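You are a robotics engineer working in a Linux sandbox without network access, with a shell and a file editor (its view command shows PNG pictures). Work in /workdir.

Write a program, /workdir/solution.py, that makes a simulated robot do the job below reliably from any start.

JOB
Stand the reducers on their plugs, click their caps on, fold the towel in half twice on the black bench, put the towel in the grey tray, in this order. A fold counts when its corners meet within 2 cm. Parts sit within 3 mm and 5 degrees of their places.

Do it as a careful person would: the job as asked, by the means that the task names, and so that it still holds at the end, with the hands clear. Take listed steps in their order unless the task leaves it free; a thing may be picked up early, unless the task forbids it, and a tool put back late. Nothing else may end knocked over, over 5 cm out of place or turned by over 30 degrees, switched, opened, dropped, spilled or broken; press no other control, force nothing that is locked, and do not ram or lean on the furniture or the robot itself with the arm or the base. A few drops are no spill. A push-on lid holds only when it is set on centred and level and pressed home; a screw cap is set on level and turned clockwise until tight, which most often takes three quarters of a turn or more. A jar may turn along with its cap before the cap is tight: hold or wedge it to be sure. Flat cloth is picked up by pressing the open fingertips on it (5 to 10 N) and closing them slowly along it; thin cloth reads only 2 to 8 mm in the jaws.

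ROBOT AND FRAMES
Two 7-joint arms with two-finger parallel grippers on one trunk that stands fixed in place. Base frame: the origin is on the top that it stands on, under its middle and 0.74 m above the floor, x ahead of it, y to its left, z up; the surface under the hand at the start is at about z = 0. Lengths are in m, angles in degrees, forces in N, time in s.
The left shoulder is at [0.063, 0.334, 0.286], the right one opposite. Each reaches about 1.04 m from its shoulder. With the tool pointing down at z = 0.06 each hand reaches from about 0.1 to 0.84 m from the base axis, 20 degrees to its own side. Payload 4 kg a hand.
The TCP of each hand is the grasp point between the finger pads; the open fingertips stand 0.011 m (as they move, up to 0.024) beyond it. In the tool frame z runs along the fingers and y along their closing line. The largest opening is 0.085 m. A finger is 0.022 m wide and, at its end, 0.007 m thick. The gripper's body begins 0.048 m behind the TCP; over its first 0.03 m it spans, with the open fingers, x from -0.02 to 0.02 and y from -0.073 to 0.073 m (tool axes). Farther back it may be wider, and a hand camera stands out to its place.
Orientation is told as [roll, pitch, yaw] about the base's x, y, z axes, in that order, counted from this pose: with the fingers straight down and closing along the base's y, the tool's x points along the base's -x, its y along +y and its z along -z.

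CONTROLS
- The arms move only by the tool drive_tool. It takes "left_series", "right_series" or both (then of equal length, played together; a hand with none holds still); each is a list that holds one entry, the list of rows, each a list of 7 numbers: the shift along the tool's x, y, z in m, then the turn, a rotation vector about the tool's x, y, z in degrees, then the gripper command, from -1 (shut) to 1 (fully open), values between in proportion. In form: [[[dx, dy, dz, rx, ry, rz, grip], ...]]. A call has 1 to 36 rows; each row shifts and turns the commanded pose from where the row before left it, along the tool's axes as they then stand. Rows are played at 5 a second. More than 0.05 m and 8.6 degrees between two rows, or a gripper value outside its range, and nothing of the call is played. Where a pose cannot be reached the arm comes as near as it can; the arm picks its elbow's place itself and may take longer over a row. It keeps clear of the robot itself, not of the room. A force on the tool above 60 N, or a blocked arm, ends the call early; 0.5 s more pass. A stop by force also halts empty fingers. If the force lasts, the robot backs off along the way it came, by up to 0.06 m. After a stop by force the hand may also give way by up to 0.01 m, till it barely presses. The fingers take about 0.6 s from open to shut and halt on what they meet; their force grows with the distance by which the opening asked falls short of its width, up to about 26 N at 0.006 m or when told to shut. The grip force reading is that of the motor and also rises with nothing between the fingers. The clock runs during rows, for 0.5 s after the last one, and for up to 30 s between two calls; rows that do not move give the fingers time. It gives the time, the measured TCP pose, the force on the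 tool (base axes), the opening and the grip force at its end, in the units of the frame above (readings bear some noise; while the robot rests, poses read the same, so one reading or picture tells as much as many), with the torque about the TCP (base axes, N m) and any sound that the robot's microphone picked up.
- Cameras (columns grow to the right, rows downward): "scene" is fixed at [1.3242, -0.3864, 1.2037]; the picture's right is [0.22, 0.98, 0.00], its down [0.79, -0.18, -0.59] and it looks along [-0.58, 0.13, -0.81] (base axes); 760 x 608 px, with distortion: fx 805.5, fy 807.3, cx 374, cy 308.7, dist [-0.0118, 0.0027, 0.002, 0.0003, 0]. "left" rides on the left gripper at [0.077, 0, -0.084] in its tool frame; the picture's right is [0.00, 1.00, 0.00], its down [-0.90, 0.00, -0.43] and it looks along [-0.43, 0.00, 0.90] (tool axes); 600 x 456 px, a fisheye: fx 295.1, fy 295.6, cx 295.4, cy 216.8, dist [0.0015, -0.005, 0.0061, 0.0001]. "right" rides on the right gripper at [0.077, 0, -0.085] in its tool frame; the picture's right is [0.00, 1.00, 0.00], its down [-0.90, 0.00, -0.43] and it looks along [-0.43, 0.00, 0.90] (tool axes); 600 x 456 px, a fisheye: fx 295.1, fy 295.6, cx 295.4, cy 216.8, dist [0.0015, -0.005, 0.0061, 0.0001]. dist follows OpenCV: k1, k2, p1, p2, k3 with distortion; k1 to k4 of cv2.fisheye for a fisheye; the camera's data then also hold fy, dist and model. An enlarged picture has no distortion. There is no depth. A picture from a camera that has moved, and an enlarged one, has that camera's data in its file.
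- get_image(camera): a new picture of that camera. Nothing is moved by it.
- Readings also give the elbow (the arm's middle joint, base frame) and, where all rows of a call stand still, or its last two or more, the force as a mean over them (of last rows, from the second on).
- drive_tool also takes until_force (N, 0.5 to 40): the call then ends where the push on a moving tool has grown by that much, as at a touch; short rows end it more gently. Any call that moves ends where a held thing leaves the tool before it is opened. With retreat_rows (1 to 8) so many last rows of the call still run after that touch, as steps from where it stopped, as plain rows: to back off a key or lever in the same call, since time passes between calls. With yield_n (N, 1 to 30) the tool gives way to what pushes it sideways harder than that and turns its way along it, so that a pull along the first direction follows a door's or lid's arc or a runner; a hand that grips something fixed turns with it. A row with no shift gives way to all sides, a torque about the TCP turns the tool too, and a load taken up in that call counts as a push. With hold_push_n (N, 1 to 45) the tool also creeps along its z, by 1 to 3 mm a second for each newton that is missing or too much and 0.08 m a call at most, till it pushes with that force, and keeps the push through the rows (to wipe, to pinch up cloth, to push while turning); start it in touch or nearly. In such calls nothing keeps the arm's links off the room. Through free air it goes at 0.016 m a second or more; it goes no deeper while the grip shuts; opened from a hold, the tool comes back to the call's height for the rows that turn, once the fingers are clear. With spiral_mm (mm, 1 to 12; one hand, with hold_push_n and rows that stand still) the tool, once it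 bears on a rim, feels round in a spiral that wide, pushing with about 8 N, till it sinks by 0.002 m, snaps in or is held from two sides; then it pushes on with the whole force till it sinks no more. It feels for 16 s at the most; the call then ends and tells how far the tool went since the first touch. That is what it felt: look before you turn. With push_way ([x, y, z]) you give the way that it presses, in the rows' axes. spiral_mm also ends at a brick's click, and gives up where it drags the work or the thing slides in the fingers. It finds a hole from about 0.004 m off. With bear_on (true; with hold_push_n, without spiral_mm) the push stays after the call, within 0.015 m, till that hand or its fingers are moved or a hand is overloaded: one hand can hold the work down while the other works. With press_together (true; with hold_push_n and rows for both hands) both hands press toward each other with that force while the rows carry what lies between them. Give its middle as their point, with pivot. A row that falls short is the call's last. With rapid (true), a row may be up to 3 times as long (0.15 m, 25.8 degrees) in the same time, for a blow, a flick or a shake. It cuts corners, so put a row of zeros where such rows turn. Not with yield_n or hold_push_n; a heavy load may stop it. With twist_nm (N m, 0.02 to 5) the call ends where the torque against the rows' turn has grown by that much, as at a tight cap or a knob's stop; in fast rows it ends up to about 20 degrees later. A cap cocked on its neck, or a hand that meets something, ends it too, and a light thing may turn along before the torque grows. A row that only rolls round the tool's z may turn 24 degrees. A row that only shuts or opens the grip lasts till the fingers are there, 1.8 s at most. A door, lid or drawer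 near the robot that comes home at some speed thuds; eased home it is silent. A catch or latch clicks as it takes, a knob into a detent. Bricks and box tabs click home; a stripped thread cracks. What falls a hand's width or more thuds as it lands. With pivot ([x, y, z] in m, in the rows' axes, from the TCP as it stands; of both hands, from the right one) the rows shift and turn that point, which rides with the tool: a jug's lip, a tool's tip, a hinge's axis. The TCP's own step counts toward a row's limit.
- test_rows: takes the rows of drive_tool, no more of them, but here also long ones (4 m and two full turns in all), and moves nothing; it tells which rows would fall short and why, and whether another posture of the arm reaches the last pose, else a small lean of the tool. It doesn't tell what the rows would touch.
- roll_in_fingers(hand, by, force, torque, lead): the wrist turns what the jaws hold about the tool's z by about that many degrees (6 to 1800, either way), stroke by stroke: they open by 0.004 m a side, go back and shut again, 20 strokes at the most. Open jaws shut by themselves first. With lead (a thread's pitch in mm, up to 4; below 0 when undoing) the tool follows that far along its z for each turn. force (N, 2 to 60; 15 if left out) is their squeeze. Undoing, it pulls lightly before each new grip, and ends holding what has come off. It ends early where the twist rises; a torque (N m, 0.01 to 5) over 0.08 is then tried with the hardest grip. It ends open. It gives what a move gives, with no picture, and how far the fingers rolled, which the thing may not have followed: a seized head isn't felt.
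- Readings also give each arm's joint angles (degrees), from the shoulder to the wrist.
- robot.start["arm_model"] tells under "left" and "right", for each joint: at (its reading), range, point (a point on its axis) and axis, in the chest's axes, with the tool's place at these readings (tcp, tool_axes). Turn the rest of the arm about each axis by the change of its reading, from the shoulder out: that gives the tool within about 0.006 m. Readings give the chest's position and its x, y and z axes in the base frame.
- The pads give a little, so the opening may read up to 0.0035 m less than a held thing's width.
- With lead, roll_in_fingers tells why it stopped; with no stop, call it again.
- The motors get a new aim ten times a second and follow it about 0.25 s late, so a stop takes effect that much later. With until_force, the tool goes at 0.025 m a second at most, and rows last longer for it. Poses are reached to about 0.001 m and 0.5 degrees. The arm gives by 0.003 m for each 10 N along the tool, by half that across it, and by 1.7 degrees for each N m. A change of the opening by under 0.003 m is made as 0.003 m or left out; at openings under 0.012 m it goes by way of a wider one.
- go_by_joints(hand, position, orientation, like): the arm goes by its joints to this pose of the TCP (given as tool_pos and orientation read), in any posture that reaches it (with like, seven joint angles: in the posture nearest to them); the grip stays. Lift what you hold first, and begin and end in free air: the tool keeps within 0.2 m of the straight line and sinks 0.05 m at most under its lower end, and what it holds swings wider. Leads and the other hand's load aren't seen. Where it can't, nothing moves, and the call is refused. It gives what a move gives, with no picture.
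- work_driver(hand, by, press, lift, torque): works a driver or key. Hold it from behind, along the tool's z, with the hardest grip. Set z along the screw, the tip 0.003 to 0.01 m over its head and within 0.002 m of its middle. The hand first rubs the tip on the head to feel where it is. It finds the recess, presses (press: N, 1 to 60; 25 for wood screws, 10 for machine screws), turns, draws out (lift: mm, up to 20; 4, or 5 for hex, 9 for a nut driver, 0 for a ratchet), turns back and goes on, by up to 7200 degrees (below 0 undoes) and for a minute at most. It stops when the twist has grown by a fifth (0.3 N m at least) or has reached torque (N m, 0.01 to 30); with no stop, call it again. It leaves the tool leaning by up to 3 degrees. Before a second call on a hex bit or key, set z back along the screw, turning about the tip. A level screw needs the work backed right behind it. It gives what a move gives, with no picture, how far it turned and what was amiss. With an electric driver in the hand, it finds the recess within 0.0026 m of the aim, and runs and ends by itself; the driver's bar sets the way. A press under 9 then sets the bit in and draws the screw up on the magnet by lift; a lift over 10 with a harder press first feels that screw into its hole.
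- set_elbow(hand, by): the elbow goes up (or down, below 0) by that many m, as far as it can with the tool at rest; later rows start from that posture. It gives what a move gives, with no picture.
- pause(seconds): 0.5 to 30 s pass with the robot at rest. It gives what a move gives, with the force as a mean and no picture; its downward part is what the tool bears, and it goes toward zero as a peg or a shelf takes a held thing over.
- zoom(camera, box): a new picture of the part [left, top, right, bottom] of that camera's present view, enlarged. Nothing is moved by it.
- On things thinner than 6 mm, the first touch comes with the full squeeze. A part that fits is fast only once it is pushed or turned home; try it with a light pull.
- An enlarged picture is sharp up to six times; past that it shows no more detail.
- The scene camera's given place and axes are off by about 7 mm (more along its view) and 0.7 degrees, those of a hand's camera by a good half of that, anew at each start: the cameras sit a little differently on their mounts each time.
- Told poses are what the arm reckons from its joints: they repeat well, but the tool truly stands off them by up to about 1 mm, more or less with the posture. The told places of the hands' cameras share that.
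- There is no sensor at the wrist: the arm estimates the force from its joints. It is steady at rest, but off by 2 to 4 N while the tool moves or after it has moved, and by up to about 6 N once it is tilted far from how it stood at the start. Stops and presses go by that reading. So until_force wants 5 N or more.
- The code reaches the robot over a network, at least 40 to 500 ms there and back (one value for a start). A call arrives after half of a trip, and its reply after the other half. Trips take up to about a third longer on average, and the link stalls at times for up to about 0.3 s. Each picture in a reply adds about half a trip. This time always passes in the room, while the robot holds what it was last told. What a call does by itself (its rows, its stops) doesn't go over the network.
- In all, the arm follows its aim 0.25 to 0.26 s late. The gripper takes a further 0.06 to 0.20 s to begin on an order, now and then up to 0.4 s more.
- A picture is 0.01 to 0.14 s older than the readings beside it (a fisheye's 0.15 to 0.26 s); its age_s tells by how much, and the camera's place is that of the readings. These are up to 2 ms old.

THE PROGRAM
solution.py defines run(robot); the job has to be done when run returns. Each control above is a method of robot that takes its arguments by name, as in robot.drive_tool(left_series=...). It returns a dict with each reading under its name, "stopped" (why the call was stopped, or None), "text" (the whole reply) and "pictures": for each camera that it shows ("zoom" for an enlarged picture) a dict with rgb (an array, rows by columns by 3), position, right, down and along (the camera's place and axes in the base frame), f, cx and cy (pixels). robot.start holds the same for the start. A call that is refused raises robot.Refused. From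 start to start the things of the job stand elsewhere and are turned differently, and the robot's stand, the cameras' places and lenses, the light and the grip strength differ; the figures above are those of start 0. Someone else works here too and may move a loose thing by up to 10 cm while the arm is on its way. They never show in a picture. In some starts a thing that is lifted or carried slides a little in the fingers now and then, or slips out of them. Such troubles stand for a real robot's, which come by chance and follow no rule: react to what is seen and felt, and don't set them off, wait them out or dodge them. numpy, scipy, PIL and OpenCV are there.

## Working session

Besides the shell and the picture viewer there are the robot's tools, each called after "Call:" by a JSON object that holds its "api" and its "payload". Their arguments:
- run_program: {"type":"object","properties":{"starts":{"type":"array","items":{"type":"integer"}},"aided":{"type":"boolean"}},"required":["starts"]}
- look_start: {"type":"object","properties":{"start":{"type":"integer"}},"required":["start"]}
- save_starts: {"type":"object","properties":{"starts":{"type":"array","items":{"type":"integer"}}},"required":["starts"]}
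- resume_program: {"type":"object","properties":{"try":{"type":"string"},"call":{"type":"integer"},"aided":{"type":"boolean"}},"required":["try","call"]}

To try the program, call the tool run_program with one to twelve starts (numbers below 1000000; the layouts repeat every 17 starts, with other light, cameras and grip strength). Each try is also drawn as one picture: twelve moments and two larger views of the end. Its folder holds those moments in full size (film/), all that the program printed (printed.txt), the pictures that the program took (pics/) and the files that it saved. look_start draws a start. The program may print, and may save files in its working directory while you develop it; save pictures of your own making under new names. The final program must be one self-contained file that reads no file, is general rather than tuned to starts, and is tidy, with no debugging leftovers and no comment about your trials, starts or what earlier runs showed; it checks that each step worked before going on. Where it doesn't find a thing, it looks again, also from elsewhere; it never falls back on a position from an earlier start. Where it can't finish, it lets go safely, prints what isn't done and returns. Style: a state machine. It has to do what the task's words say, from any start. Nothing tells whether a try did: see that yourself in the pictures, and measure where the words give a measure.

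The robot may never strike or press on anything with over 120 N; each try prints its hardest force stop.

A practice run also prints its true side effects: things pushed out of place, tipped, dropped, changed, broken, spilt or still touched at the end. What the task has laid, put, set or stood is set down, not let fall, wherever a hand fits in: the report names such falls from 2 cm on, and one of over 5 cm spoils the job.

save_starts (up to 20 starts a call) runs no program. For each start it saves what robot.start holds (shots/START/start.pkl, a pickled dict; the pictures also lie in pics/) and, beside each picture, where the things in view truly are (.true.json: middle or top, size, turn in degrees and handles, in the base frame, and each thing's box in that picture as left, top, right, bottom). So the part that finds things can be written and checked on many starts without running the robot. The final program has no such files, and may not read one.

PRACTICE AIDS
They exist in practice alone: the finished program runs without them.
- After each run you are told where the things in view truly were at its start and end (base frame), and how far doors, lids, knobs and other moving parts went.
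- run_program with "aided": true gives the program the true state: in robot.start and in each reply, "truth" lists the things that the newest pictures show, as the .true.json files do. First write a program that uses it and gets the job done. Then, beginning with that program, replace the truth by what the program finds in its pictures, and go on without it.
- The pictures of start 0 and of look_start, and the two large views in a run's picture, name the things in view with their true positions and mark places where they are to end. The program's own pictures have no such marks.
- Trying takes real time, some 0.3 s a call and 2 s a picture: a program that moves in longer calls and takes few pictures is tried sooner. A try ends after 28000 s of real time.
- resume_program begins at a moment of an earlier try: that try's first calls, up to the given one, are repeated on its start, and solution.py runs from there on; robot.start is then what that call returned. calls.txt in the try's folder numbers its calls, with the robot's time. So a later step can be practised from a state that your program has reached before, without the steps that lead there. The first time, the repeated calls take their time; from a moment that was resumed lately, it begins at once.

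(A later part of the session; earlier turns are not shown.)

```bash
cd /workdir; cat dev/src/10_view.py dev/src/20_things.py
```

```text
# ---------------------------------------------------------------- pictures

class View:
    """A picture, its camera and the colour measures that the finders work on."""

    def __init__(self, picture, camera, tool=None):
        self.camera = camera
        self.tool = tool
        self.rgb = picture["rgb"]
        self.told_place = np.array(picture["position"], float)
        u, _, vt = np.linalg.svd(np.array([picture[k] for k in ("right", "down", "along")], float))
        self.told_axes = u @ vt
        self.focal = np.array([picture["f"], picture.get("fy", picture["f"])])
        self.centre = np.array([picture["cx"], picture["cy"]])
        self.fisheye = picture.get("model") == "fisheye"
        self.dist = np.array(picture.get("dist", np.zeros(5)), float)
        self.mount(np.zeros(6))
        self.clear = self._clear_part()
        self._measure_colours()

    def mount(self, error):
        """Correct the told camera by a shift and a turn in its own axes."""
        self.place = self.told_place + error[:3] @ self.told_axes
        self.axes = cv2.Rodrigues(np.array(error[3:], float))[0].T @ self.told_axes
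        return self

    def _bent(self, q):
        """Where the lens puts the camera-frame directions q, in focal lengths."""
        k = self.dist
        if self.fisheye:
            radius = np.hypot(q[..., 0], q[..., 1]) + 1e-12
            angle = np.arctan2(radius, q[..., 2])
            bend = np.polyval([k[3], k[2], k[1], k[0], 1], np.minimum(angle, 1.4) ** 2)
            return q[..., :2] * (angle * bend / radius)[..., None]
        depth = np.maximum(q[..., 2], 1e-3)
        x, y = q[..., 0] / depth, q[..., 1] / depth
        r2 = np.minimum(x * x + y * y, 3.0)
        bend = np.polyval([k[4], k[1], k[0], 1], r2)
        return np.stack([x * bend + 2 * k[2] * x * y + k[3] * (r2 + 2 * x * x),
                         y * bend + k[2] * (r2 + 2 * y * y) + 2 * k[3] * x * y], -1)

    def project(self, points):
        return self._bent((np.asarray(points, float) - self.place) @ self.axes.T) * self.focal + self.centre

    def rays(self, pixels):
        wanted = (np.asarray(pixels, float) - self.centre) / self.focal
        guess = wanted
        for _ in range(4):
            if self.fisheye:
                angle = norm(guess)
                q = at_height(unit(guess) * np.sin(angle)[..., None], np.cos(angle))
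            else:
                q = at_height(guess, 1.0)
            guess = guess + wanted - self._bent(q)
        return unit(q) @ self.axes

    def on_level(self, pixels, z):
        """Where the rays of these pixels meet the level z."""
        rays = self.rays(pixels)
        return (self.place + rays * ((z - self.place[2]) / np.minimum(rays[..., 2], -0.02))[..., None])[..., :2]

    def read(self, image, pixels, outside=0.0):
        """The image's values at these pixels."""
        pixels = np.asarray(pixels, float)
        flat = pixels.reshape(-1, 2).T[::-1]
        return ndimage.map_coordinates(image, flat, output=np.float32, order=1, cval=outside).reshape(pixels.shape[:-1])

    def shows(self, points):
        return self.read(self.clear, self.project(points)) > 0.99

    def pixel_size(self, point):
        return norm(point - self.place) / self.focal[0]

    def _clear_part(self):
        """Ones where the picture shows the room, zeros at its border and on the camera's own hand."""
        clear = np.zeros(self.rgb.shape[:2], np.uint8)
        clear[3:-3, 3:-3] = 1
        if self.fisheye:
            rows, columns = np.indices(clear.shape)
            clear[np.hypot(columns - self.centre[0], rows - self.centre[1]) > 1.03 * self.focal[0]] = 0
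        if self.tool is not None:
            place, axes, width = self.tool
            gap, tip = width / 2, tip_reach(width)
            pad = [(gap - 0.002, tip + 0.003), (gap + 0.010, tip + 0.003), (gap + 0.016, tip - 0.04), (gap - 0.002, tip - 0.04)]
            link = [(gap - 0.001, tip - 0.042), (gap + 0.03, tip - 0.036), (gap / 2 + 0.055, -0.08), (gap / 2, -0.075)]
            palm = [(0.0, -0.06), (0.03, -0.06), (0.06, -0.12), (0.0, -0.12)]
            for sign, (outline, half) in itertools.product((-1, 1), ((pad, 0.014), (link, 0.02), (palm, 0.022))):
                corners = np.array([(x, sign * y, z) for y, z in outline for x in (-half, half)])
                hull = cv2.convexHull(self.project(place + corners @ axes.T).round().astype(np.int32))
                cv2.fillConvexPoly(clear, hull, 0)
        return clear

    def _measure_colours(self):
        """Brightness and four colour measures, free of the picture's colour cast."""
        rgb = cv2.GaussianBlur(self.rgb.astype(np.float32), (0, 0), 0.6) + 6
        some = rgb[::4, ::4][self.clear[::4, ::4] > 0]
        some = some[(some.min(1) > 35) & (some.max(1) < 250)]
        shares = some / some.mean(1, keepdims=True)
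        grey = np.ones(3)
        for spread in (0.2, 0.1, 0.05):
            near = shares[norm(shares - grey) < spread]
            grey = np.median(near, 0) if len(near) > 50 else grey
        r, g, b = np.moveaxis(rgb / grey.astype(np.float32), -1, 0)
        self.bright = (r + g + b) / 3
        level = self.bright + 15
        self.colours = {"red": (r - g - np.maximum(g - b, 0)) / level,
                        "yellow": (np.minimum(r, g) - b - np.abs(r - g) / 2) / level,
                        "green": (g - np.maximum(r, b - 0.3 * np.maximum(b - r, 0))) / level,
                        "blue": (b - np.maximum(r, 2 * g - b)) / level,
                        "pale": (r - b) / level,
                        "bright": np.log(level)}


class Plan:
    """A grid on the bench, on which pictures are laid out as seen from above."""

    def __init__(self, low, high, step):
        self.low, self.step = np.array(low, float), step
        self.places = grid(np.arange(low[0], high[0], step), np.arange(low[1], high[1], step))

    @classmethod
    def around(cls, middle, half, step):
        return cls(np.array(middle[:2]) - half, np.array(middle[:2]) + half, step)

    def lay(self, view, z, *images):
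        pixels = view.project(at_height(self.places, z)).astype(np.float32)
        return [cv2.remap(np.asarray(image, np.float32), pixels, None, cv2.INTER_LINEAR) for image in images]

    def place(self, cells):
        return self.low + np.asarray(cells, float) * self.step

    def cell(self, places):
        return (np.asarray(places, float)[..., :2] - self.low) / self.step

    def read(self, image, places, outside=0.0):
        cells = self.cell(places)
        values = ndimage.map_coordinates(image, cells.reshape(-1, 2).T, output=np.float32, order=1, cval=outside)
        return values.reshape(cells.shape[:-1])

    def peaks(self, score, least, apart):
        size = 2 * int(apart / self.step) + 1
        tops = (score >= cv2.dilate(score, np.ones((size, size), np.uint8))) & (score > least)
        return sorted(((float(score[tuple(c)]), self.place(c)) for c in np.argwhere(tops)), key=lambda peak: -peak[0])

    def ring_match(self, image, valid, radius, sign, soft):
        """For every cell, the share of a circle round it along which the image has an edge.

        The sign is 1 for a rise outward, -1 for a fall and 0 for either; soft is the
        slope per cell that counts as half an edge.
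        """
        slopes = [cv2.Sobel(image, cv2.CV_32F, dx, dy, scale=0.125) for dx, dy in ((0, 1), (1, 0))]
        size = np.hypot(*slopes)
        gx, gy = (slope * (valid > 0.99) / (size + soft) for slope in slopes)
        reach = int(radius / self.step) + 3
        offsets = grid(*[np.arange(-reach, reach + 1.0)] * 2)
        weight = np.exp(-0.5 * ((norm(offsets) - radius / self.step) / 0.7) ** 2)
        nx, ny = np.moveaxis(unit(offsets), -1, 0)
        if sign:
            terms = ((gx, sign * nx), (gy, sign * ny))
        else:
            scale = 1 / np.maximum(np.hypot(gx, gy), 1e-6)
            terms = (((gx * gx - gy * gy) * scale, nx * nx - ny * ny), (2 * gx * gy * scale, 2 * nx * ny))
        return sum(cv2.filter2D(part.astype(np.float32), -1, kernel * weight / weight.sum()) for part, kernel in terms)


@dataclass
class Edges:
    """Points of a model's outline, and the edges that a picture shows beside them."""
    view: View
    points: np.ndarray
    normals: np.ndarray
    pixels: np.ndarray
    sought: int

    def misses(self, points):
        """Pixels by which the model's points miss their edges when they stand at these places."""
        return np.sum((self.view.project(points) - self.pixels) * self.normals, -1)


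def find_edges(view, measure, sign, points, places, normals, reach):
    """Seek an edge of a colour measure within reach pixels of each model point, along its normal."""
    steps = np.arange(-reach - 1.5, reach + 1.6, 0.5)
    start = view.project(places)
    line = start[:, None] + normals[:, None] * steps[:, None]
    visible = view.read(view.clear, line).min(1) > 0.99
    slope = ndimage.gaussian_filter1d(view.read(view.colours[measure], line), 1.3, axis=1, order=1)
    slope = slope * sign if sign else np.abs(slope)
    best = 2 + (slope * np.exp(-0.5 * (steps / (1.2 * reach)) ** 2))[:, 2:-2].argmax(1)
    before, top, after = (slope[np.arange(len(best)), best + k] for k in (-1, 0, 1))
    offset = steps[best] + np.clip(0.25 * (before - after) / np.minimum(before - 2 * top + after, -1e-9), -0.5, 0.5)
    good = visible & (top > 0.012) & (np.abs(offset) < reach)
    return Edges(view, points[good], normals[good], (start + normals * offset[:, None])[good], int(visible.sum()))


def round_outline(view, circles, foot, axes):
    """Points and normals of the outline of a round body, given by (radius, height) circles."""
    points = np.concatenate([at_height(radius * ring(96), height) for radius, height in circles])
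    normals = ring(40)
    return points[np.argmax(view.project(foot + points @ axes.T) @ normals.T, 0)], normals


def fit_edges(edges, placed, guess, spread):
    """The parameters that lay the outlines on their edges, and the share of the outlines that then fits.

    placed(parameters, points) tells where model points stand; spread is how far each
    parameter is expected to lie from the guess.
    """
    guess, spread = np.asarray(guess, float), np.asarray(spread, float)

    def misses(parameters):
        return np.concatenate([e.misses(placed(parameters, e.points)) for e in edges])

    steps = least_squares(lambda s: np.r_[misses(guess + s * spread), 0.5 * s], np.zeros(len(guess)),
                          loss="soft_l1", f_scale=0.4, max_nfev=20).x
    found = guess + steps * spread
    return found, np.sum(np.abs(misses(found)) < 1.2) / max(sum(e.sought for e in edges), 30)


# ---------------------------------------------------------------- the rigid things

@dataclass(frozen=True)
class Kind:
    """A round thing. Each outline is a colour measure, its sign outward, and (radius, height) circles."""
    name: str
    size: str
    radius: float
    height: float
    grip_width: float
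    grip_height: float
    outlines: tuple
    colour: str = ""


def reducer_kind(size, foot, top, bore, height):
    outlines = (("bright", 0, ((top, height),)), ("bright", 1, ((bore, height),)), ("bright", -1, ((foot, 0.003),)))
    return Kind(f"{size} reducer", size, foot, height, 2 * top, height - 0.016, outlines)


def cap_kind(size, colour, radius):
    outlines = ((colour, -1, ((radius, 0.0), (radius, 0.0115))),)
    return Kind(f"{colour} cap", size, radius, 0.012, 2 * radius, 0.002, outlines, colour)


def plug_kind(size, radius):
    outlines = (("pale", -1, ((radius, 0.0), (radius, 0.0085), (radius - 0.0028, 0.012))),)
    return Kind(f"{size} plug", size, radius, 0.012, 0.0, 0.0, outlines)


REDUCERS = {"large": reducer_kind("large", 0.0275, 0.0198, 0.0118, 0.045),
            "small": reducer_kind("small", 0.020, 0.0148, 0.0078, 0.040)}
CAPS = {"large": cap_kind("large", "red", 0.023), "small": cap_kind("small", "yellow", 0.0182)}
PLUGS = {"large": plug_kind("large", 0.0195), "small": plug_kind("small", 0.0115)}
PLATE_TOP = 0.012
PLATE_HALF = np.array([0.114, 0.070])
SEATS = [(size, np.array([x, y])) for size, y in (("large", -0.036), ("small", 0.036)) for x in (-0.075, 0.0, 0.075)]
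LEAFLET_HALF = np.array([0.21, 0.0965])
LEAFLET_SLOPE = np.array([-0.134, 0.265])
BENCH_PART = ((0.0, -1.1), (1.1, 0.35))


@dataclass(eq=False)
class Part:
    kind: Kind
    place: np.ndarray
    score: float = 0.0
    level: float = 0.0


def on_bench(pose, local):
    """Plane points of a thing that stands at [x, y, yaw], in the base frame."""
    pose, local = np.asarray(pose, float), np.asarray(local, float)
    ahead = heading(pose[..., 2])
    return pose[..., :2] + local[..., :1] * ahead + local[..., 1:2] * across(ahead)


def in_frame(pose, places):
    """Base-frame places in the frame of a thing that stands at [x, y, yaw]."""
    offset, ahead = np.asarray(places, float)[..., :2] - pose[:2], heading(pose[2])
    return np.stack([offset @ ahead, offset @ across(ahead)], -1)


def kind_edges(view, kind, foot, reach, axes=np.eye(3), outlines=None):
    """The edges of a round thing whose foot is about at this place."""
    found = []
    for measure, sign, circles in outlines or kind.outlines:
        points, normals = round_outline(view, circles, foot, axes)
        if kind in REDUCERS.values() and circles[0][1] < kind.height / 2:
            eye = (view.place - foot) @ axes
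            hidden = np.zeros(len(points), bool)
            for radius, height in ((kind.grip_width / 2, kind.height), (0.8 * kind.radius, 0.016)):
                crossing = points + (eye - points) * (height - points[:, 2:]) / (eye[2] - points[:, 2:])
                hidden |= norm(crossing[:, :2]) < radius + 0.002
            points, normals = points[~hidden], normals[~hidden]
        if len(points):
            found.append(find_edges(view, measure, sign, points, foot + points @ axes.T, normals, reach))
    return found


def measure_upright(view, kind, place, level=0.0, doubt=0.004):
    """The exact place of an upright round thing that stands near this one, and how well it fits."""
    fit = 0.0
    for reach in (max(doubt / view.pixel_size(at_height(place, level)), 2.5), 2.5, 2.0):
        edges = kind_edges(view, kind, at_height(place, level), reach)
        place, fit = fit_edges(edges, lambda xy, points: points + at_height(xy, level), place, [0.01, 0.01])
    return place, fit


def upright_score(view, plan, kind, level=0.0):
    """For each cell, how much the picture looks as if such a thing stood there."""
    blur = max(0.6, 0.4 * plan.step / view.pixel_size(at_height(plan.places.mean((0, 1)), 0.0)))
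    scores = []
    for measure, sign, circles in kind.outlines:
        radius, height = np.mean(circles, 0)
        image, valid = plan.lay(view, level + height, cv2.GaussianBlur(view.colours[measure], (0, 0), blur), view.clear)
        scores.append(np.maximum(plan.ring_match(image, valid, radius, sign, 0.02), 0.0))
    return np.prod(scores, 0) ** (1 / len(scores))


def find_parts(view, plan, level=0.0):
    """The upright reducers and caps that the picture shows on this level."""
    found = []
    for kind in (*REDUCERS.values(), *CAPS.values()):
        for score, place in plan.peaks(upright_score(view, plan, kind, level), 0.4, 0.015)[:8]:
            if kind.colour:
                inside = view.read(view.colours[kind.colour], view.project(at_height(place + 0.6 * kind.radius * ring(8), level + 0.008)))
                if np.median(inside) < 0.12:
                    continue
            place, fit = measure_upright(view, kind, place, level, doubt=0.003)
            if score * fit > 0.4:
                found.append(Part(kind, place, score * fit, level))
    kept = []
    for part in sorted(found, key=lambda p: -p.score):
        if all(norm(part.place - other.place) > 0.03 for other in kept):
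            kept.append(part)
    return kept


def seat_place(plate, index):
    return on_bench(plate, SEATS[index][1])


def find_plate(view):
    """[x, y, yaw] of the blue plate, from its six plugs, or None."""
    plan = Plan(*BENCH_PART, 0.002)
    matches = {size: cv2.GaussianBlur(upright_score(view, plan, kind, PLATE_TOP), (0, 0), 1.0) for size, kind in PLUGS.items()}
    blue = plan.lay(view, PLATE_TOP, view.colours["blue"])[0]
    between = np.array([(x, y) for x in (-0.04, 0.04) for y in (-0.05, 0.0, 0.05)])
    best, plate = 0.25, None
    for _, middle in plan.peaks(matches["large"], 0.2, 0.02)[:30]:
        yaws = np.arange(0.0, 360.0, 1.5)
        poses = np.c_[middle - SEATS[1][1][1] * across(heading(yaws)), yaws]
        score = np.mean([plan.read(matches[size], on_bench(poses, local)) for size, local in SEATS], 0)
        score *= np.mean(plan.read(blue, on_bench(poses[:, None], between)) > 0.08, 1)
        if score.max() > best:
            best, plate = score.max(), poses[score.argmax()]
    return plate


def plug_edges(view, plate, reach, seats=range(len(SEATS))):
    """The edges of the bare plugs, with their model points in the plate's frame."""
    axes = Rotation.from_euler("z", plate[2], degrees=True).as_matrix()
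    found = []
    for index in seats:
        size, local = SEATS[index]
        edges = kind_edges(view, PLUGS[size], at_height(seat_place(plate, index), PLATE_TOP), reach, axes)[0]
        edges.points = edges.points + at_height(local, PLATE_TOP)
        found.append(edges)
    return found


def on_plate(plate, points):
    return at_height(on_bench(plate, points), points[:, 2])


def measure_plate(view, plate, seats=range(len(SEATS))):
    fit = 0.0
    for reach in (5.0, 3.0, 2.0):
        plate, fit = fit_edges(plug_edges(view, plate, reach, seats), on_plate, plate, [0.01, 0.01, 2.0])
    return plate, fit


def calibrate_on_plate(views, plates):
    """The error of a hand camera's mount, the plate's pose and the fit, from views of the plugs from several sides."""
    spread = np.array([0.004] * 3 + [0.008] * 3 + [0.01, 0.01, 1.0])
    guess, steps = np.r_[np.zeros(6), plates[-1]], np.zeros(9)

    def misses(steps):
        values = guess + steps * spread
        for view in views:
            view.mount(values[:6])
        return np.concatenate([e.misses(on_plate(values[6:], e.points)) for e in edges] + [3 * steps])

    for reach in (7.0, 3.0, 2.0):
        edges = [e for view, plate in zip(views, plates) for e in plug_edges(view, plate, reach)]
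        steps = least_squares(misses, steps, loss="soft_l1", f_scale=0.6).x
        fit = np.sum(np.abs(misses(steps)) < 1.2) / sum(e.sought for e in edges)
        values = guess + steps * spread
        plates = [values[6:]] * len(views)
    return values[:6], values[6:], fit


def calibrate_on_parts(view, seen, known):
    """The error of a camera's mount, from where its picture shows things whose places are known."""
    def middles(parts):
        return np.array([at_height(p.place, 0.7 * p.kind.height) for p in parts])

    offsets = [k.place - s.place for s in seen for k in known if s.kind == k.kind and norm(k.place - s.place) < 0.07]
    if len(offsets) < 3:
        return None
    shift = max(offsets, key=lambda o: sum(norm(o - other) < 0.012 for other in offsets))
    pairs = [(s, k) for s in seen for k in known if s.kind == k.kind and norm(k.place - s.place - shift) < 0.02]
    if len(pairs) < 3:
        return None
    pixels = view.project(middles([s for s, _ in pairs]))
    points = middles([k for _, k in pairs])
    spread = np.array([0.004] * 3 + [0.008] * 3) * (1 if view.fisheye else 2)
    steps = least_squares(lambda s: np.r_[(view.mount(s * spread).project(points) - pixels).ravel(), 0.5 * s],
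                          np.zeros(6), loss="soft_l1", f_scale=0.7).x
    return steps * spread


def measure_held(view, kind, foot):
    """Where the foot of a held part is, by how much the part has swung about the closing line, and the fit."""
    axes = view.tool[1]

    def swung(angle):
        return Rotation.from_rotvec(axes[:, 1] * angle, degrees=True).as_matrix()

    def placed(values, points):
        return foot + kind.height * UP + values[:3] + (points - kind.height * UP) @ swung(values[3]).T

    def refine(guess, spread):
        values, fit = guess, 0.0
        for reach in (6.0, 4.0, 2.5, 2.0):
            edges = kind_edges(view, kind, placed(values, np.zeros(3)), reach, swung(values[3]))
            values, fit = fit_edges(edges, placed, guess, spread)
        return values, fit

    values, fit = refine(np.zeros(4), [0.003, 0.003, 0.0001, 0.1] if kind.colour else [0.003, 0.003, 0.001, 3.0])
    if fit < 0.6:
        slides = [0.004 * axes[:, 0], -0.004 * axes[:, 0], -0.004 * UP, -0.009 * UP]
        others = [refine(np.r_[slide, 0.0], [0.003, 0.003, 0.001, 3.0]) for slide in slides]
        values, fit = max([(values, fit)] + others, key=lambda found: found[1] - 20 * norm(found[0][:3]))
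    return placed(values, np.zeros(3)), values[3], fit


def leaflet_points(leaflet, along, up):
    """Points of the leaflet's face, by their distance along its foot and their share of its height."""
    local = np.stack([along, -LEAFLET_HALF[1] - LEAFLET_SLOPE[0] * up], -1)
    places = on_bench(leaflet, local)
    return at_height(places, LEAFLET_SLOPE[1] * up)


def find_leaflet(view):
    """[x, y, yaw] of the standing leaflet, from its light sheet and its dark blue panel, and how well it fits."""
    bench = np.percentile(view.colours["bright"][view.clear > 0], 25)
    paper = np.clip((view.colours["bright"] - bench - 0.15) / 0.25, 0, 1) * (np.abs(view.colours["pale"]) < 0.2)
    panel = np.clip(view.colours["blue"] / 0.15, 0, 1)
    spots = np.clip(np.maximum(view.colours["red"], view.colours["yellow"]) / 0.2, 0, 1)
    marks = [(paper, grid(np.linspace(-0.195, 0.195, 9), [0.035, 0.5]), 1.0),
             (paper, grid([-0.2, -0.1, 0.04, 0.2], [0.1, 0.25, 0.4]), 1.0),
             (paper, grid(np.linspace(-0.195, 0.195, 9), [-0.04]), -1.0),
             (panel, grid([0.062, 0.102, 0.146, 0.187], [0.1, 0.21, 0.355]), 1.5),
             (spots, grid([0.081, 0.124, 0.167], [0.14, 0.29]), 1.0)]

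    def score(poses, blur):
        total = 0.0
        for image, where, weight in marks:
            where = where.reshape(-1, 2)
            pixels = view.project(leaflet_points(poses[:, None], where[:, 0], where[:, 1]))
            total = total + weight * view.read(cv2.GaussianBlur(image.astype(np.float32), (0, 0), blur), pixels).mean(1)
        return total

    poses = grid(np.arange(-0.2, 0.8, 0.016), np.arange(-1.0, 0.0, 0.016), np.arange(30.0, 200.0, 6.0)).reshape(-1, 3)
    first = view.read(cv2.GaussianBlur(panel, (0, 0), 5), view.project(leaflet_points(poses, np.array(0.124), np.array(0.22))))
    poses = poses[first > 0.15]
    if not len(poses):
        return None, 0.0
    near = grid(*[np.linspace(-0.012, 0.012, 7)] * 2, np.linspace(-4, 4, 7)).reshape(-1, 3)
    poses = (poses[np.argsort(-score(poses, 3.0))[:12], None] + near).reshape(-1, 3)
    scores = score(poses, 1.0)
    return poses[scores.argmax()], float(scores.max())
```

```bash
cd /workdir; cat dev/src/22_bench.py dev/src/25_cloth.py dev/src/30_body.py
```

```text
# ---------------------------------------------------------------- the bench and the tray

BENCH_DEPTH = 0.68
TRAY_HALF = 0.1215
TRAY_RIM = 0.025
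SQUARE = np.array([[-1, -1], [1, -1], [1, 1], [-1, 1]])


def grey_slopes(view, plan, z):
    """The slopes of the brightness along the plan's axes, cut off at 1, where the picture is neither hidden nor coloured."""
    coloured = np.max([view.colours[name] for name in ("green", "blue", "red", "yellow")], 0) > 0.13
    usable = cv2.erode(np.uint8((view.clear > 0) & ~coloured), np.ones((5, 5), np.uint8))
    image, usable = plan.lay(view, z, cv2.GaussianBlur(view.colours["bright"], (0, 0), 0.7), usable)
    slopes = np.stack([cv2.Sobel(image, cv2.CV_32F, dx, dy, scale=0.125) for dx, dy in ((0, 1), (1, 0))], -1)
    return slopes * ((usable > 0.99) / (norm(slopes) + 8 * plan.step))[..., None]


def find_tray(view):
    """[x, y, yaw] of the square tray, and the share of its rim along which the picture has an edge."""
    def best_of(plan, yaws):
        slopes = grey_slopes(view, plan, TRAY_RIM)
        reach = int(1.45 * TRAY_HALF / plan.step)
        offsets = grid(*[np.arange(-reach, reach + 1.0)] * 2) * plan.step
        found = []
        for yaw in yaws:
            sides = []
            for out in heading([yaw, yaw + 90]):
                edge = np.float32(np.abs(slopes @ out) - np.abs(slopes @ across(out)))
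                for sign in (-1, 1):
                    side = np.exp(-0.5 * ((offsets @ out - sign * TRAY_HALF) / (0.002 + 0.3 * plan.step)) ** 2) * (np.abs(offsets @ across(out)) < 0.105)
                    sides.append(cv2.filter2D(edge, -1, side / side.sum(), borderType=cv2.BORDER_CONSTANT))
            score = np.mean(np.sqrt(np.maximum(sides, 0.0)), 0) ** 2
            cell = np.unravel_index(score.argmax(), score.shape)
            found.append((float(score[cell]), np.r_[plan.place(cell), yaw]))
        return max(found, key=lambda pair: pair[0])

    _, tray = best_of(Plan((-0.15, -0.45), (0.75, 0.55), 0.004), np.arange(0.0, 90.0, 3.0))
    score, tray = best_of(Plan.around(tray, 0.19, 0.0015), tray[2] + np.arange(-3.0, 3.1, 0.75))
    return tray, score


def find_brink(view, plate):
    """[x, y, yaw] of the bench's front edge beside the plate, with the bench to the left of yaw, and how well it fits."""
    plan = Plan.around(view.place, 0.5, 0.002)
    slopes = grey_slopes(view, plan, 0.0)
    along = np.arange(-0.3, 0.3, 0.01)[:, None] * [1, 0]
    abreast = in_frame(plate, view.place)[0]
    tries = grid(np.arange(0.1, 0.5, 0.001), np.arange(-12.0, 12.1, 0.25)).reshape(-1, 2)
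    lines = np.c_[on_bench(plate, np.c_[np.full(len(tries), abreast), tries[:, 0]]), plate[2] + 180 + tries[:, 1]]
    rise = np.float32(slopes @ across(heading(plate[2])))
    scores = plan.read(np.maximum(rise, 0.0), on_bench(lines[:, None], along)).mean(1)
    return lines[scores.argmax()], float(scores.max())
# ---------------------------------------------------------------- the towel's outline

@dataclass
class Tip:
    """A point at which the towel's outline turns; its flaw is small where it looks like a flat corner."""
    place: np.ndarray
    inward: np.ndarray
    flaw: float


def fit_line(points):
    """A point and the direction of the line through these points."""
    line = cv2.fitLine(np.float32(points) * 1000, cv2.DIST_HUBER, 1.0, 0.01, 0.01).ravel().astype(float)
    return line[2:] / 1000, line[:2] * np.sign(line[:2] @ (points[-1] - points[0]))


def crossing(first, second):
    (a, along_a), (b, along_b) = first, second
    slant = along_a @ across(along_b)
    return a + along_a * ((b - a) @ across(along_b)) / (slant if abs(slant) > 0.05 else 0.05)


class Outline:
    """The towel as a picture shows it from above: points round it, counterclockwise and one STEP apart."""
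    STEP = 0.002

    def __init__(self, view, points, hidden):
        self.view, self.points, self.hidden = view, points, hidden
        self.area = cv2.contourArea(np.float32(points))
        self.middle = (points.min(0) + points.max(0)) / 2

    @classmethod
    def find(cls, view, level=0.003):
        green = view.colours["green"]
        excess = cv2.GaussianBlur((green * (view.bright + 15)).astype(np.float32), (0, 0), 0.5)
        share = excess / np.maximum(cv2.dilate(excess, np.ones((5, 5), np.uint8)), 4.0)
        plan = Plan((-0.15, -0.95), (1.0, 0.45), 0.001)
        green, share, clear = plan.lay(view, level, green, share, view.clear)
        cloth = cv2.morphologyEx(np.uint8((green > 0.045) & (share > 0.45) & (clear > 0.99)), cv2.MORPH_CLOSE, np.ones((5, 5), np.uint8))
        labels, count = ndimage.label(cloth)
        sure = np.bincount(labels[green > 0.12], minlength=count + 2)[1:]
        if sure.max() * plan.step ** 2 < 0.002:
            return None
        border = max(cv2.findContours(np.uint8(labels == 1 + sure.argmax()), cv2.RETR_EXTERNAL, cv2.CHAIN_APPROX_NONE)[0], key=len)
        border = ndimage.gaussian_filter1d(plan.place(border[:, 0, ::-1]), 1.5, axis=0, mode="wrap")
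        if cv2.contourArea(np.float32(border), oriented=True) < 0:
            border = border[::-1]
        length = np.r_[0, np.cumsum(norm(np.diff(border, axis=0)))]
        points = np.stack([np.interp(np.arange(0, length[-1], cls.STEP), length, axis) for axis in border.T], -1)
        return cls(view, points, plan.read(cv2.erode(clear, np.ones((9, 9), np.uint8)), points) < 0.99)

    def stretch(self, index, near, far):
        """The points from near to far along the outline from this one; backward where these are negative."""
        steps = np.arange(round(abs(near) / self.STEP), round(abs(far) / self.STEP) + 1)
        return self.points[(index + int(np.sign(far)) * steps) % len(self.points)]

    def covers(self, places):
        """How far inside the outline these places lie."""
        border = np.float32(self.points * 1000)
        return np.array([cv2.pointPolygonTest(border, (1000 * x, 1000 * y), True) for x, y in np.reshape(places, (-1, 2))]) / 1000

    def tips(self):
        """The outline's tips, the most corner-like first."""
        span = int(0.024 / self.STEP)
        ahead, behind = (unit(np.roll(self.points, shift, 0) - self.points) for shift in (-span, span))
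        angle = (bearing(behind) - bearing(ahead)) % 360
        tips = []
        for index in np.flatnonzero((angle < 140) & (angle <= ndimage.minimum_filter1d(angle, 2 * span, mode="wrap")) & ~self.hidden):
            sides = [self.stretch(index, 0.008, far) for far in (0.05, -0.05)]
            lines = [fit_line(side) for side in sides]
            bent = max(np.abs((side - point) @ across(along)).max() for side, (point, along) in zip(sides, lines))
            square = abs((bearing(lines[1][1]) - bearing(lines[0][1])) % 360 - 90)
            blunt = norm(crossing(*lines) - self.points[index])
            flaw = square / 15 + bent / 0.004 + max(blunt - 0.003, 0) / 0.006
            tips.append(Tip(self.points[index], unit(ahead[index] + behind[index]), float(flaw)))
        return sorted(tips, key=lambda tip: tip.flaw)

    def corners(self):
        """The corners of the quadrangle that the outline follows, with a long side first, and how far it strays from it."""
        box = cv2.boxPoints(cv2.minAreaRect(np.float32(self.points * 1000))).astype(float) / 1000
        nearest = np.sort(norm(self.points - box[:, None]).argmin(1))
        corners = np.array([crossing(fit_line(self.stretch(i, 0.016, 0.08)), fit_line(self.stretch(i, -0.016, -0.08))) for i in nearest])
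        sides = np.roll(corners, -1, 0) - corners
        inside = np.sum((self.points[:, None] - corners) * across(unit(sides)), -1).min(1)
        first = int(norm(sides)[1::2].sum() > norm(sides)[::2].sum())
        return np.roll(corners, -first, 0), np.abs(inside).max()
# ---------------------------------------------------------------- the robot

class Body:
    """The robot's arms, grippers and cameras."""

    def __init__(self, robot):
        self.robot = robot
        self.reading = robot.start
        self.sounds = ""
        self.opening = {hand: OPEN for hand in HANDS}
        self.mounts = {camera: np.zeros(6) for camera in ("scene",) + HANDS}
        self.shoulder, self.wrist_sense = {}, {}
        for hand in HANDS:
            model = robot.start["arm_model"][hand]
            points = np.array(model["point"])
            self.shoulder[hand] = points[1] + robot.start["chest position"]
            self.wrist_sense[hand] = np.sign(np.dot(model["axis"][6], np.array(model["tool_axes"])[2]))
            self.upper_arm, self.forearm = norm(points[3] - points[1]), norm(points[5] - points[3])
            self.hand_length = norm(points[5] - model["tcp"])
        self.tilts = self._least_tilts()

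    def _least_tilts(self):
        """For each distance from the shoulder and height, in cm, the least outward tilt at which the fingertips get there."""
        tilts = np.arange(-56.0, 57.0, 2.0)
        spots = grid(np.arange(0.0, 1.05, 0.01), np.arange(0.0, 0.6, 0.01), tilts)
        poses = np.zeros(spots.shape[:-1] + (6,))
        poses[..., [0, 2, 4]], poses[..., 3] = spots, 180.0
        poses[..., :3] += at_height(self.shoulder["left"], 0.0) - tool_axes(poses[0, 0])[..., 2] * tip_reach(0.0)
        return tilts[np.argmin(np.abs(tilts) + 3000 * np.maximum(0.016 - self.arm("left", poses)[2], 0), -1)]

    def tilt(self, hand, tips):
        """The least outward tilt at which the hand's fingertips get to these points."""
        cells = 100 * np.stack([norm(tips[..., :2] - self.shoulder[hand][:2]), tips[..., 2]])
        return ndimage.map_coordinates(self.tilts, cells.reshape(2, -1), order=1, mode="nearest").reshape(tips.shape[:-1])

    def holding_poses(self, hand, tips, yaws):
        """Poses that put the shut fingertips at these points, as upright as the arm allows."""
        tips = np.asarray(tips, float)
        off_middle = heading(yaws - self.middle_yaw(hand, tips))
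        tilt = self.tilt(hand, tips)[..., None] * off_middle * [1, -1]
        poses = np.concatenate([tips, np.broadcast_to(yaws, tips.shape[:-1])[..., None], tilt], -1)
        return advanced(poses, -tip_reach(0.0))

    def tips(self, hand):
        """Where the shut fingertips are."""
        return self.place(hand) + self.axes(hand)[:, 2] * tip_reach(0.0)

    def place(self, hand):
        return np.array(self.reading[f"{hand}_tool_pos"], float)

    def axes(self, hand):
        return Rotation.from_euler("xyz", self.reading[f"{hand}_orientation"], degrees=True).as_matrix() @ TOOL_DOWN

    def width(self, hand):
        return self.reading[f"{hand}_width"]

    def force(self, hand):
        return np.array(self.reading[f"{hand}_force"], float)

    def pose(self, hand):
        """The measured pose; its yaw counts whole turns as the last joint does."""
        pose = np.r_[self.place(hand), tool_angles(self.axes(hand))]
        wound = self.middle_yaw(hand, pose) - self.wrist_sense[hand] * self.reading[f"{hand}_joint angles"][6]
        pose[3] = wound + wrap(pose[3] - wound)
        return pose

    def middle_yaw(self, hand, place):
        """The yaw at which the last joint is in the middle of its range."""
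        return bearing(np.asarray(place)[..., :2] - self.shoulder[hand][:2]) + 180.0

    def arm(self, hand, poses):
        """Wrist and elbow for these poses, and the room in metres that is left to the arm's limits."""
        along = tool_axes(poses)[..., 2]
        wrist = poses[..., :3] - self.hand_length * along
        span = wrist - self.shoulder[hand]
        length = np.clip(norm(span), 0.15, self.upper_arm + self.forearm - 1e-4)
        ahead = (length ** 2 + self.upper_arm ** 2 - self.forearm ** 2) / (2 * length)
        aside = unit(UP - unit(span) * unit(span)[..., 2:])
        elbow = self.shoulder[hand] + unit(span) * ahead[..., None] + aside * np.sqrt(self.upper_arm ** 2 - ahead ** 2)[..., None]
        bend = np.degrees(np.arccos(np.clip(np.sum(unit(wrist - elbow) * along, -1), -1, 1)))
        wound = np.abs(poses[..., 3] - self.middle_yaw(hand, poses))
        limits = [self.upper_arm + self.forearm - 0.012 - norm(span), norm(span) - 0.255, norm(span[..., :2]) - 0.15,
                  (112 - bend) * 0.003, (bend - 12) * 0.003, (195 - wound) * 0.002]
        return wrist, elbow, np.min(limits, 0)

    def view(self, camera, picture=None):
        """A new picture of that camera, or one that was taken with the present readings."""
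        picture = picture or self.robot.get_image(camera=camera)["pictures"][camera]
        tool = (self.place(camera), self.axes(camera), self.width(camera)) if camera in HANDS else None
        return View(picture, camera, tool).mount(self.mounts[camera])

    def rows(self, tracks, openings):
        rows = []
        for before, after, opening in zip(tracks[:-1], tracks[1:], openings):
            axes = tool_axes(before)
            turn = Rotation.from_matrix(axes.T @ tool_axes(after)).as_rotvec(degrees=True)
            grip = np.clip(2 * opening / OPEN - 1, -1, 1)
            rows.append([float(v) for v in (*((after[:3] - before[:3]) @ axes), *turn, grip)])
        return rows

    def move(self, paths, speed=0.2, openings=None, rest=1, least=1, **options):
        """Drive each hand through its poses, leg by leg and together, then stand still for some rows.

        Openings are reached gradually over the first leg. Returns why the call was stopped, if it was.
        """
        paths = {hand: np.atleast_2d(np.array(path, float)) for hand, path in paths.items()}
        tracks = {hand: [self.pose(hand)] for hand in paths}
        grips = {hand: [] for hand in paths}
        for leg in range(len(next(iter(paths.values())))):
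            steps = {hand: paths[hand][leg] - tracks[hand][-1] for hand in paths}
            count = max(max(norm(step[:3]) / (0.2 * speed), norm(step[3:]) / 8.0) for step in steps.values())
            count = max(int(np.ceil(count - 1e-6)), least)
            for hand, step in steps.items():
                wanted = (openings or {}).get(hand, self.opening[hand])
                tracks[hand] += list(tracks[hand][-1] + np.outer(np.arange(1, count + 1) / count, step))
                grips[hand] += list(np.linspace(self.opening[hand], wanted, count + 1)[1:])
                self.opening[hand] = wanted
        rows = {hand: self.rows(track + track[-1:] * rest, grips[hand] + grips[hand][-1:] * rest) for hand, track in tracks.items()}
        return self.play(rows, **options)

    def play(self, rows, **options):
        for first in range(0, len(next(iter(rows.values()))), 36):
            self.reading = self.robot.drive_tool(**{f"{hand}_series": [part[first:first + 36]] for hand, part in rows.items()}, **options)
            self.sounds += f" {self.reading.get('heard') or ''}"
            if self.reading["stopped"]:
                break
        return self.reading["stopped"]

    def stay(self, hands, rows=1, **options):
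        return self.move({hand: self.pose(hand) for hand in hands}, rest=rows - 1, **options)

    def grip(self, openings, rows=1, **options):
        """Bring the fingers to these openings over so many rows, with the hands at rest."""
        return self.move({hand: self.pose(hand) for hand in openings}, openings=openings, least=rows, **options)

    def settle(self, hand, pose):
        """Go to a pose close by, and take out what the arm falls short of it."""
        for _ in range(3):
            miss = pose - self.pose(hand)
            if norm(miss[:2]) < 0.0004 and abs(miss[2]) < 0.001 and norm(miss[3:]) < 0.5:
                break
            self.move({hand: pose}, speed=0.08)

    def lift(self, hand, by, speed=0.12):
        return self.move({hand: shifted(self.pose(hand), [0, 0, by])}, speed=speed)

    def lower(self, hand, z, force, speed=0.02):
        """Go straight down to this height; True if the hand met something on the way."""
        return bool(self.move({hand: raised(self.pose(hand), z)}, speed=speed, until_force=force))

    def push_down(self, hand, force, rows, **options):
        """Bear down with this force, wherever the fingers point."""
        return self.stay([hand], rows, hold_push_n=force, push_way=[float(v) for v in -self.axes(hand)[2]], **options)

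    def elbow_up(self, hand):
        short = self.arm(hand, self.pose(hand))[1][2] - self.reading[f"{hand}_elbow"][2]
        if short > 0.025:
            self.reading = self.robot.set_elbow(hand=hand, by=float(short))


def hand_balls(width):
    """Balls [x, y, z, radius], in the tool's frame, that cover a hand at this opening."""
    gap, tip = width / 2, tip_reach(width)
    finger = [(-0.007, gap + 0.004, tip - 0.005, 0.005), (0.007, gap + 0.004, tip - 0.005, 0.005),
              (-0.005, gap + 0.007, tip - 0.022, 0.009), (0.005, gap + 0.007, tip - 0.022, 0.009),
              (0.0, gap + 0.016, tip - 0.046, 0.017), (0.0, gap / 2 + 0.034, -0.068, 0.021)]
    trunk = [(0.0, 0.0, z, 0.046) for z in (-0.1, -0.15, -0.2, -0.25, -0.31)]
    fittings = [(0.086, 0.0, -0.097, 0.026), (0.056, 0.0, -0.115, 0.02), (0.055, 0.0, -0.19, 0.045), (-0.045, 0.0, -0.105, 0.03)]
    return np.array(finger + [(x, -y, z, r) for x, y, z, r in finger] + trunk + fittings)


class Room:
    """What the hands have to keep clear of, and the choice of poses and ways among it."""

    def __init__(self, body):
        self.body = body
        self.plate = self.leaflet = self.tray = self.brink = None
        self.posts = np.zeros((0, 4))

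    def balls(self, hand, poses, width):
        """Middles and radii of balls over the hand, then over the arm, and the room to the arm's limits."""
        local = hand_balls(width)
        middles = poses[..., None, :3] + np.einsum("...ij,kj->...ki", tool_axes(poses), local[:, :3])
        wrist, elbow, room = self.body.arm(hand, poses)
        shares = np.linspace(0.2, 1.0, 5)[:, None]
        shoulder = self.body.shoulder[hand]
        limbs = [wrist[..., None, :] + shares * (elbow - wrist)[..., None, :], shoulder + shares * (elbow - shoulder)[..., None, :]]
        return np.concatenate([middles] + limbs, -2), np.r_[local[:, 3], np.full(10, 0.05)], room

    def gaps(self, hand, poses, width, posts=None, other=None):
        """For each pose, the least gap between the arm and things, and the room to the arm's limits.

        Posts are upright cylinders [x, y, radius, top]; other is the pose of the other hand.
        """
        poses = np.asarray(poses, float)
        middles, radii, room = self.balls(hand, poses, width)
        own = [(*self.body.shoulder[h][:2], 0.06, 0.36) for h in HANDS] + [(0.0, 0.0, 0.06, 0.16), (-0.01, 0.0, 0.035, 1.0)]
        posts = np.concatenate([self.posts if posts is None else np.reshape(posts, (-1, 4)), own])
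        near = middles[..., :-10, None, :]
        beside = np.maximum(norm(near[..., :2] - posts[:, :2]) - posts[:, 2], 0.0)
        gap = (np.hypot(beside, np.maximum(near[..., 2] - posts[:, 3], 0.0)).min(-1) - radii[:-10]).min(-1)
        gap = np.minimum(gap, (middles[..., 4:, 2] - radii[4:])[..., radii[4:] > 0.015].min(-1))
        if self.leaflet is not None:
            gap = np.minimum(gap, (self.to_leaflet(middles) - radii).min(-1) - 0.008)
        if self.tray is not None:
            beside = np.abs(np.abs(in_frame(self.tray, middles)).max(-1) - TRAY_HALF)
            gap = np.minimum(gap, (np.hypot(beside, np.maximum(middles[..., 2] - TRAY_RIM, 0.0)) - radii).min(-1))
        other = self.body.pose(fellow(hand)) if other is None else np.asarray(other)
        others, other_radii, _ = self.balls(fellow(hand), other, self.body.opening[fellow(hand)])
        apart = norm(middles[..., :, None, :] - others[..., None, :, :]) - radii[:, None] - other_radii
        return np.minimum(gap, apart.min((-1, -2)) - 0.01), room

    def to_leaflet(self, points):
        local = in_frame(self.leaflet, points)
        depth, height = local[..., 1] + LEAFLET_HALF[1], points[..., 2]
        slope = unit(LEAFLET_SLOPE)
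        front = height * -slope[0] - depth * slope[1]
        over = -depth * slope[0] + height * slope[1] - norm(LEAFLET_SLOPE)
        section = np.where((front > 0) & (over > 0), np.hypot(front, over),
                           np.max([front, height - LEAFLET_SLOPE[1], depth - 2 * LEAFLET_HALF[1]], 0))
        return np.hypot(np.maximum(section, 0.0), np.maximum(np.abs(local[..., 0]) - LEAFLET_HALF[0], 0.0))

    def clearance(self, places, overhang=0.0):
        """How far these places of the bench are from the things that stay on it, and from its edges."""
        def outside(pose, half):
            beyond = np.abs(in_frame(pose, places)) - half
            return norm(np.maximum(beyond, 0.0)) + np.minimum(beyond.max(-1), 0.0)

        feet = [*(self.body.shoulder[hand][:2] for hand in HANDS), np.zeros(2)]
        gaps = [norm(places - foot) - 0.055 for foot in feet]
        gaps += [outside(pose, half) for pose, half in ((self.plate, PLATE_HALF), (self.leaflet, LEAFLET_HALF), (self.tray, TRAY_HALF)) if pose is not None]
        if self.brink is not None:
            depth = in_frame(self.brink, places)[..., 1]
            gaps += [depth + overhang, BENCH_DEPTH - depth]
        return np.min(gaps, 0)

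    def in_sight(self, view, place):
        """Whether the camera sees this place of the bench, and not the leaflet in front of it."""
        return self.leaflet is None or self.to_leaflet(np.linspace(at_height(place, 0.02), view.place, 80)).min() > 0.004

    def strain(self, hand, poses, width, posts=None, other=None, rise=0.06):
        """How awkward it is to work at each pose and to rise from it; 100 and more where it can't be done."""
        poses = np.asarray(poses, float)
        gap, room = np.minimum(self.gaps(hand, poses, width, posts, other),
                               self.gaps(hand, shifted(poses, [0, 0, rise]), width, posts, other))
        wound = np.abs(poses[..., 3] - self.body.middle_yaw(hand, poses))
        return (600 * np.maximum(0.014 - gap, 0) + 30 * np.maximum(0.04 - gap, 0) + 60 * np.maximum(0.025 - room, 0)
                + (wound / 110) ** 2 + (wound / 145) ** 8 + 100 * (gap < 0.001) + (room < 0) * (100 - 1000 * room))

    def way(self, hand, goal, height, width):
        """Poses that lead from where the hand is to the goal: up, across and down."""
        start = self.body.pose(hand)
        aside = across(unit(goal[:2] - start[:2]))
        best = None
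        for extra, bow in sorted(itertools.product((0.0, 0.05, 0.12, 0.24), (0.0, -0.08, 0.08, -0.18, 0.18)), key=lambda c: c[0] + abs(c[1])):
            first, last = (raised(pose, max(pose[2], height + extra)) for pose in (start, goal))
            path = [first, shifted((first + last) / 2, bow * aside), last, goal]
            legs = np.concatenate([np.linspace(a, b, 8) for a, b in zip(path[:2], path[1:3])])
            gap, room = self.gaps(hand, legs, width)
            slack = min(gap.min() - min(0.02, gap[0], gap[-1]), room.min() - min(0.0, room[0]))
            if best is None or slack > best[0]:
                best = slack, path
            if slack > -0.001:
                break
        return [pose for before, pose in zip([start] + best[1], best[1]) if norm(pose - before) > 0.002] or [goal]

    def travel(self, hand, goal, height, opening=None, speed=0.24):
        """Take the hand to the goal, crossing at this height at least."""
        body = self.body
        opening = body.opening[hand] if opening is None else opening
        for _ in range(3):
            path = self.way(hand, goal, height, max(opening, body.width(hand)))
            stopped = body.move({hand: path}, speed=speed, openings={hand: opening}, rest=2)
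            miss = body.pose(hand) - goal
            if norm(miss[:3]) < 0.006 and norm(miss[3:]) < 3.0:
                return
            if stopped and "left the tool" in stopped:
                raise Trouble("the load has left the fingers")
            body.elbow_up(hand)
        raise Trouble(f"the {hand} hand doesn't get to its place")

    def look_pose(self, hand, target, height, turn=0.0):
        """An easy pose, about this much turned from the wrist's middle, whose camera looks at the target."""
        yaws = self.body.middle_yaw(hand, target) + turn + np.arange(-45.0, 46.0, 15.0)
        options = grid(yaws, np.arange(-30.0, 41.0, 10.0), [0.0, 0.04, 0.08]).reshape(-1, 3)
        poses = np.c_[np.tile(at_height(target, height), (len(options), 1)), options[:, :2], np.zeros(len(options))]
        poses[:, :2] -= heading(options[:, 0] + 180) * (0.1 * height - 0.03) + unit(target[:2] - self.body.shoulder[hand][:2]) * options[:, 2:]
        strain = self.strain(hand, poses, OPEN, rise=0.0) + np.abs(options[:, 1]) / 10 + 20 * options[:, 2] + np.abs(options[:, 0] - yaws[3]) / 20
        return poses[strain.argmin()]

    def look(self, hand, target, height, turn=0.0):
        self.travel(hand, self.look_pose(hand, target, height, turn), height, OPEN)
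        return self.body.view(hand)

    def look_over(self, hand, places):
        """A picture from the lowest easy pose at which the open fingers hide none of these places."""
        middle = (places.min(0) + places.max(0)) / 2
        options = grid(np.arange(-105.0, 106.0, 15.0), [0.0, -10.0, 10.0, 20.0, 30.0], np.arange(0.18, 0.52, 0.03), np.arange(-0.3, 0.2, 0.02))
        turn, lean, height, ahead = options.reshape(-1, 4).T
        yaw = self.body.middle_yaw(hand, middle) + turn
        poses = np.c_[middle - ahead[:, None] * heading(yaw), height, yaw, lean, 0 * lean]
        local = (at_height(places, 0.0) - poses[:, None, :3]) @ tool_axes(poses) - CAMERA_PLACE
        back = bearing(local[..., [2, 0]] * [1, -1])
        side = np.degrees(np.arcsin(np.abs(unit(local)[..., 1])))
        unseen = np.maximum(np.max([-14 - back, back - 32, side - 48], (0, 2)), 0.0)
        costs = 30 * height + np.abs(lean) / 8 + 1.5 * unseen + np.abs(back.mean(1) - 9) / 10
        best = np.inf, None
        for some in np.array_split(np.argsort(costs)[:2400], 24):
            if costs[some[0]] < best[0]:
                total = costs[some] + self.strain(hand, poses[some], OPEN, rise=0.0)
                best = min(best, (total.min(), some[total.argmin()]))
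        self.travel(hand, poses[best[1]], 0.18, OPEN)
        return self.body.view(hand)

    def park_pose(self, hand):
        """A pose out of the way, to the hand's own side."""
        place = self.body.shoulder[hand][:2] + (0.31 * heading(5.0) if hand == "left" else 0.42 * heading(-30.0))
        return np.r_[place, 0.34, self.body.middle_yaw(hand, place), 0.0, 0.0]

    def park(self, hand):
        self.travel(hand, self.park_pose(hand), 0.2, OPEN)
```

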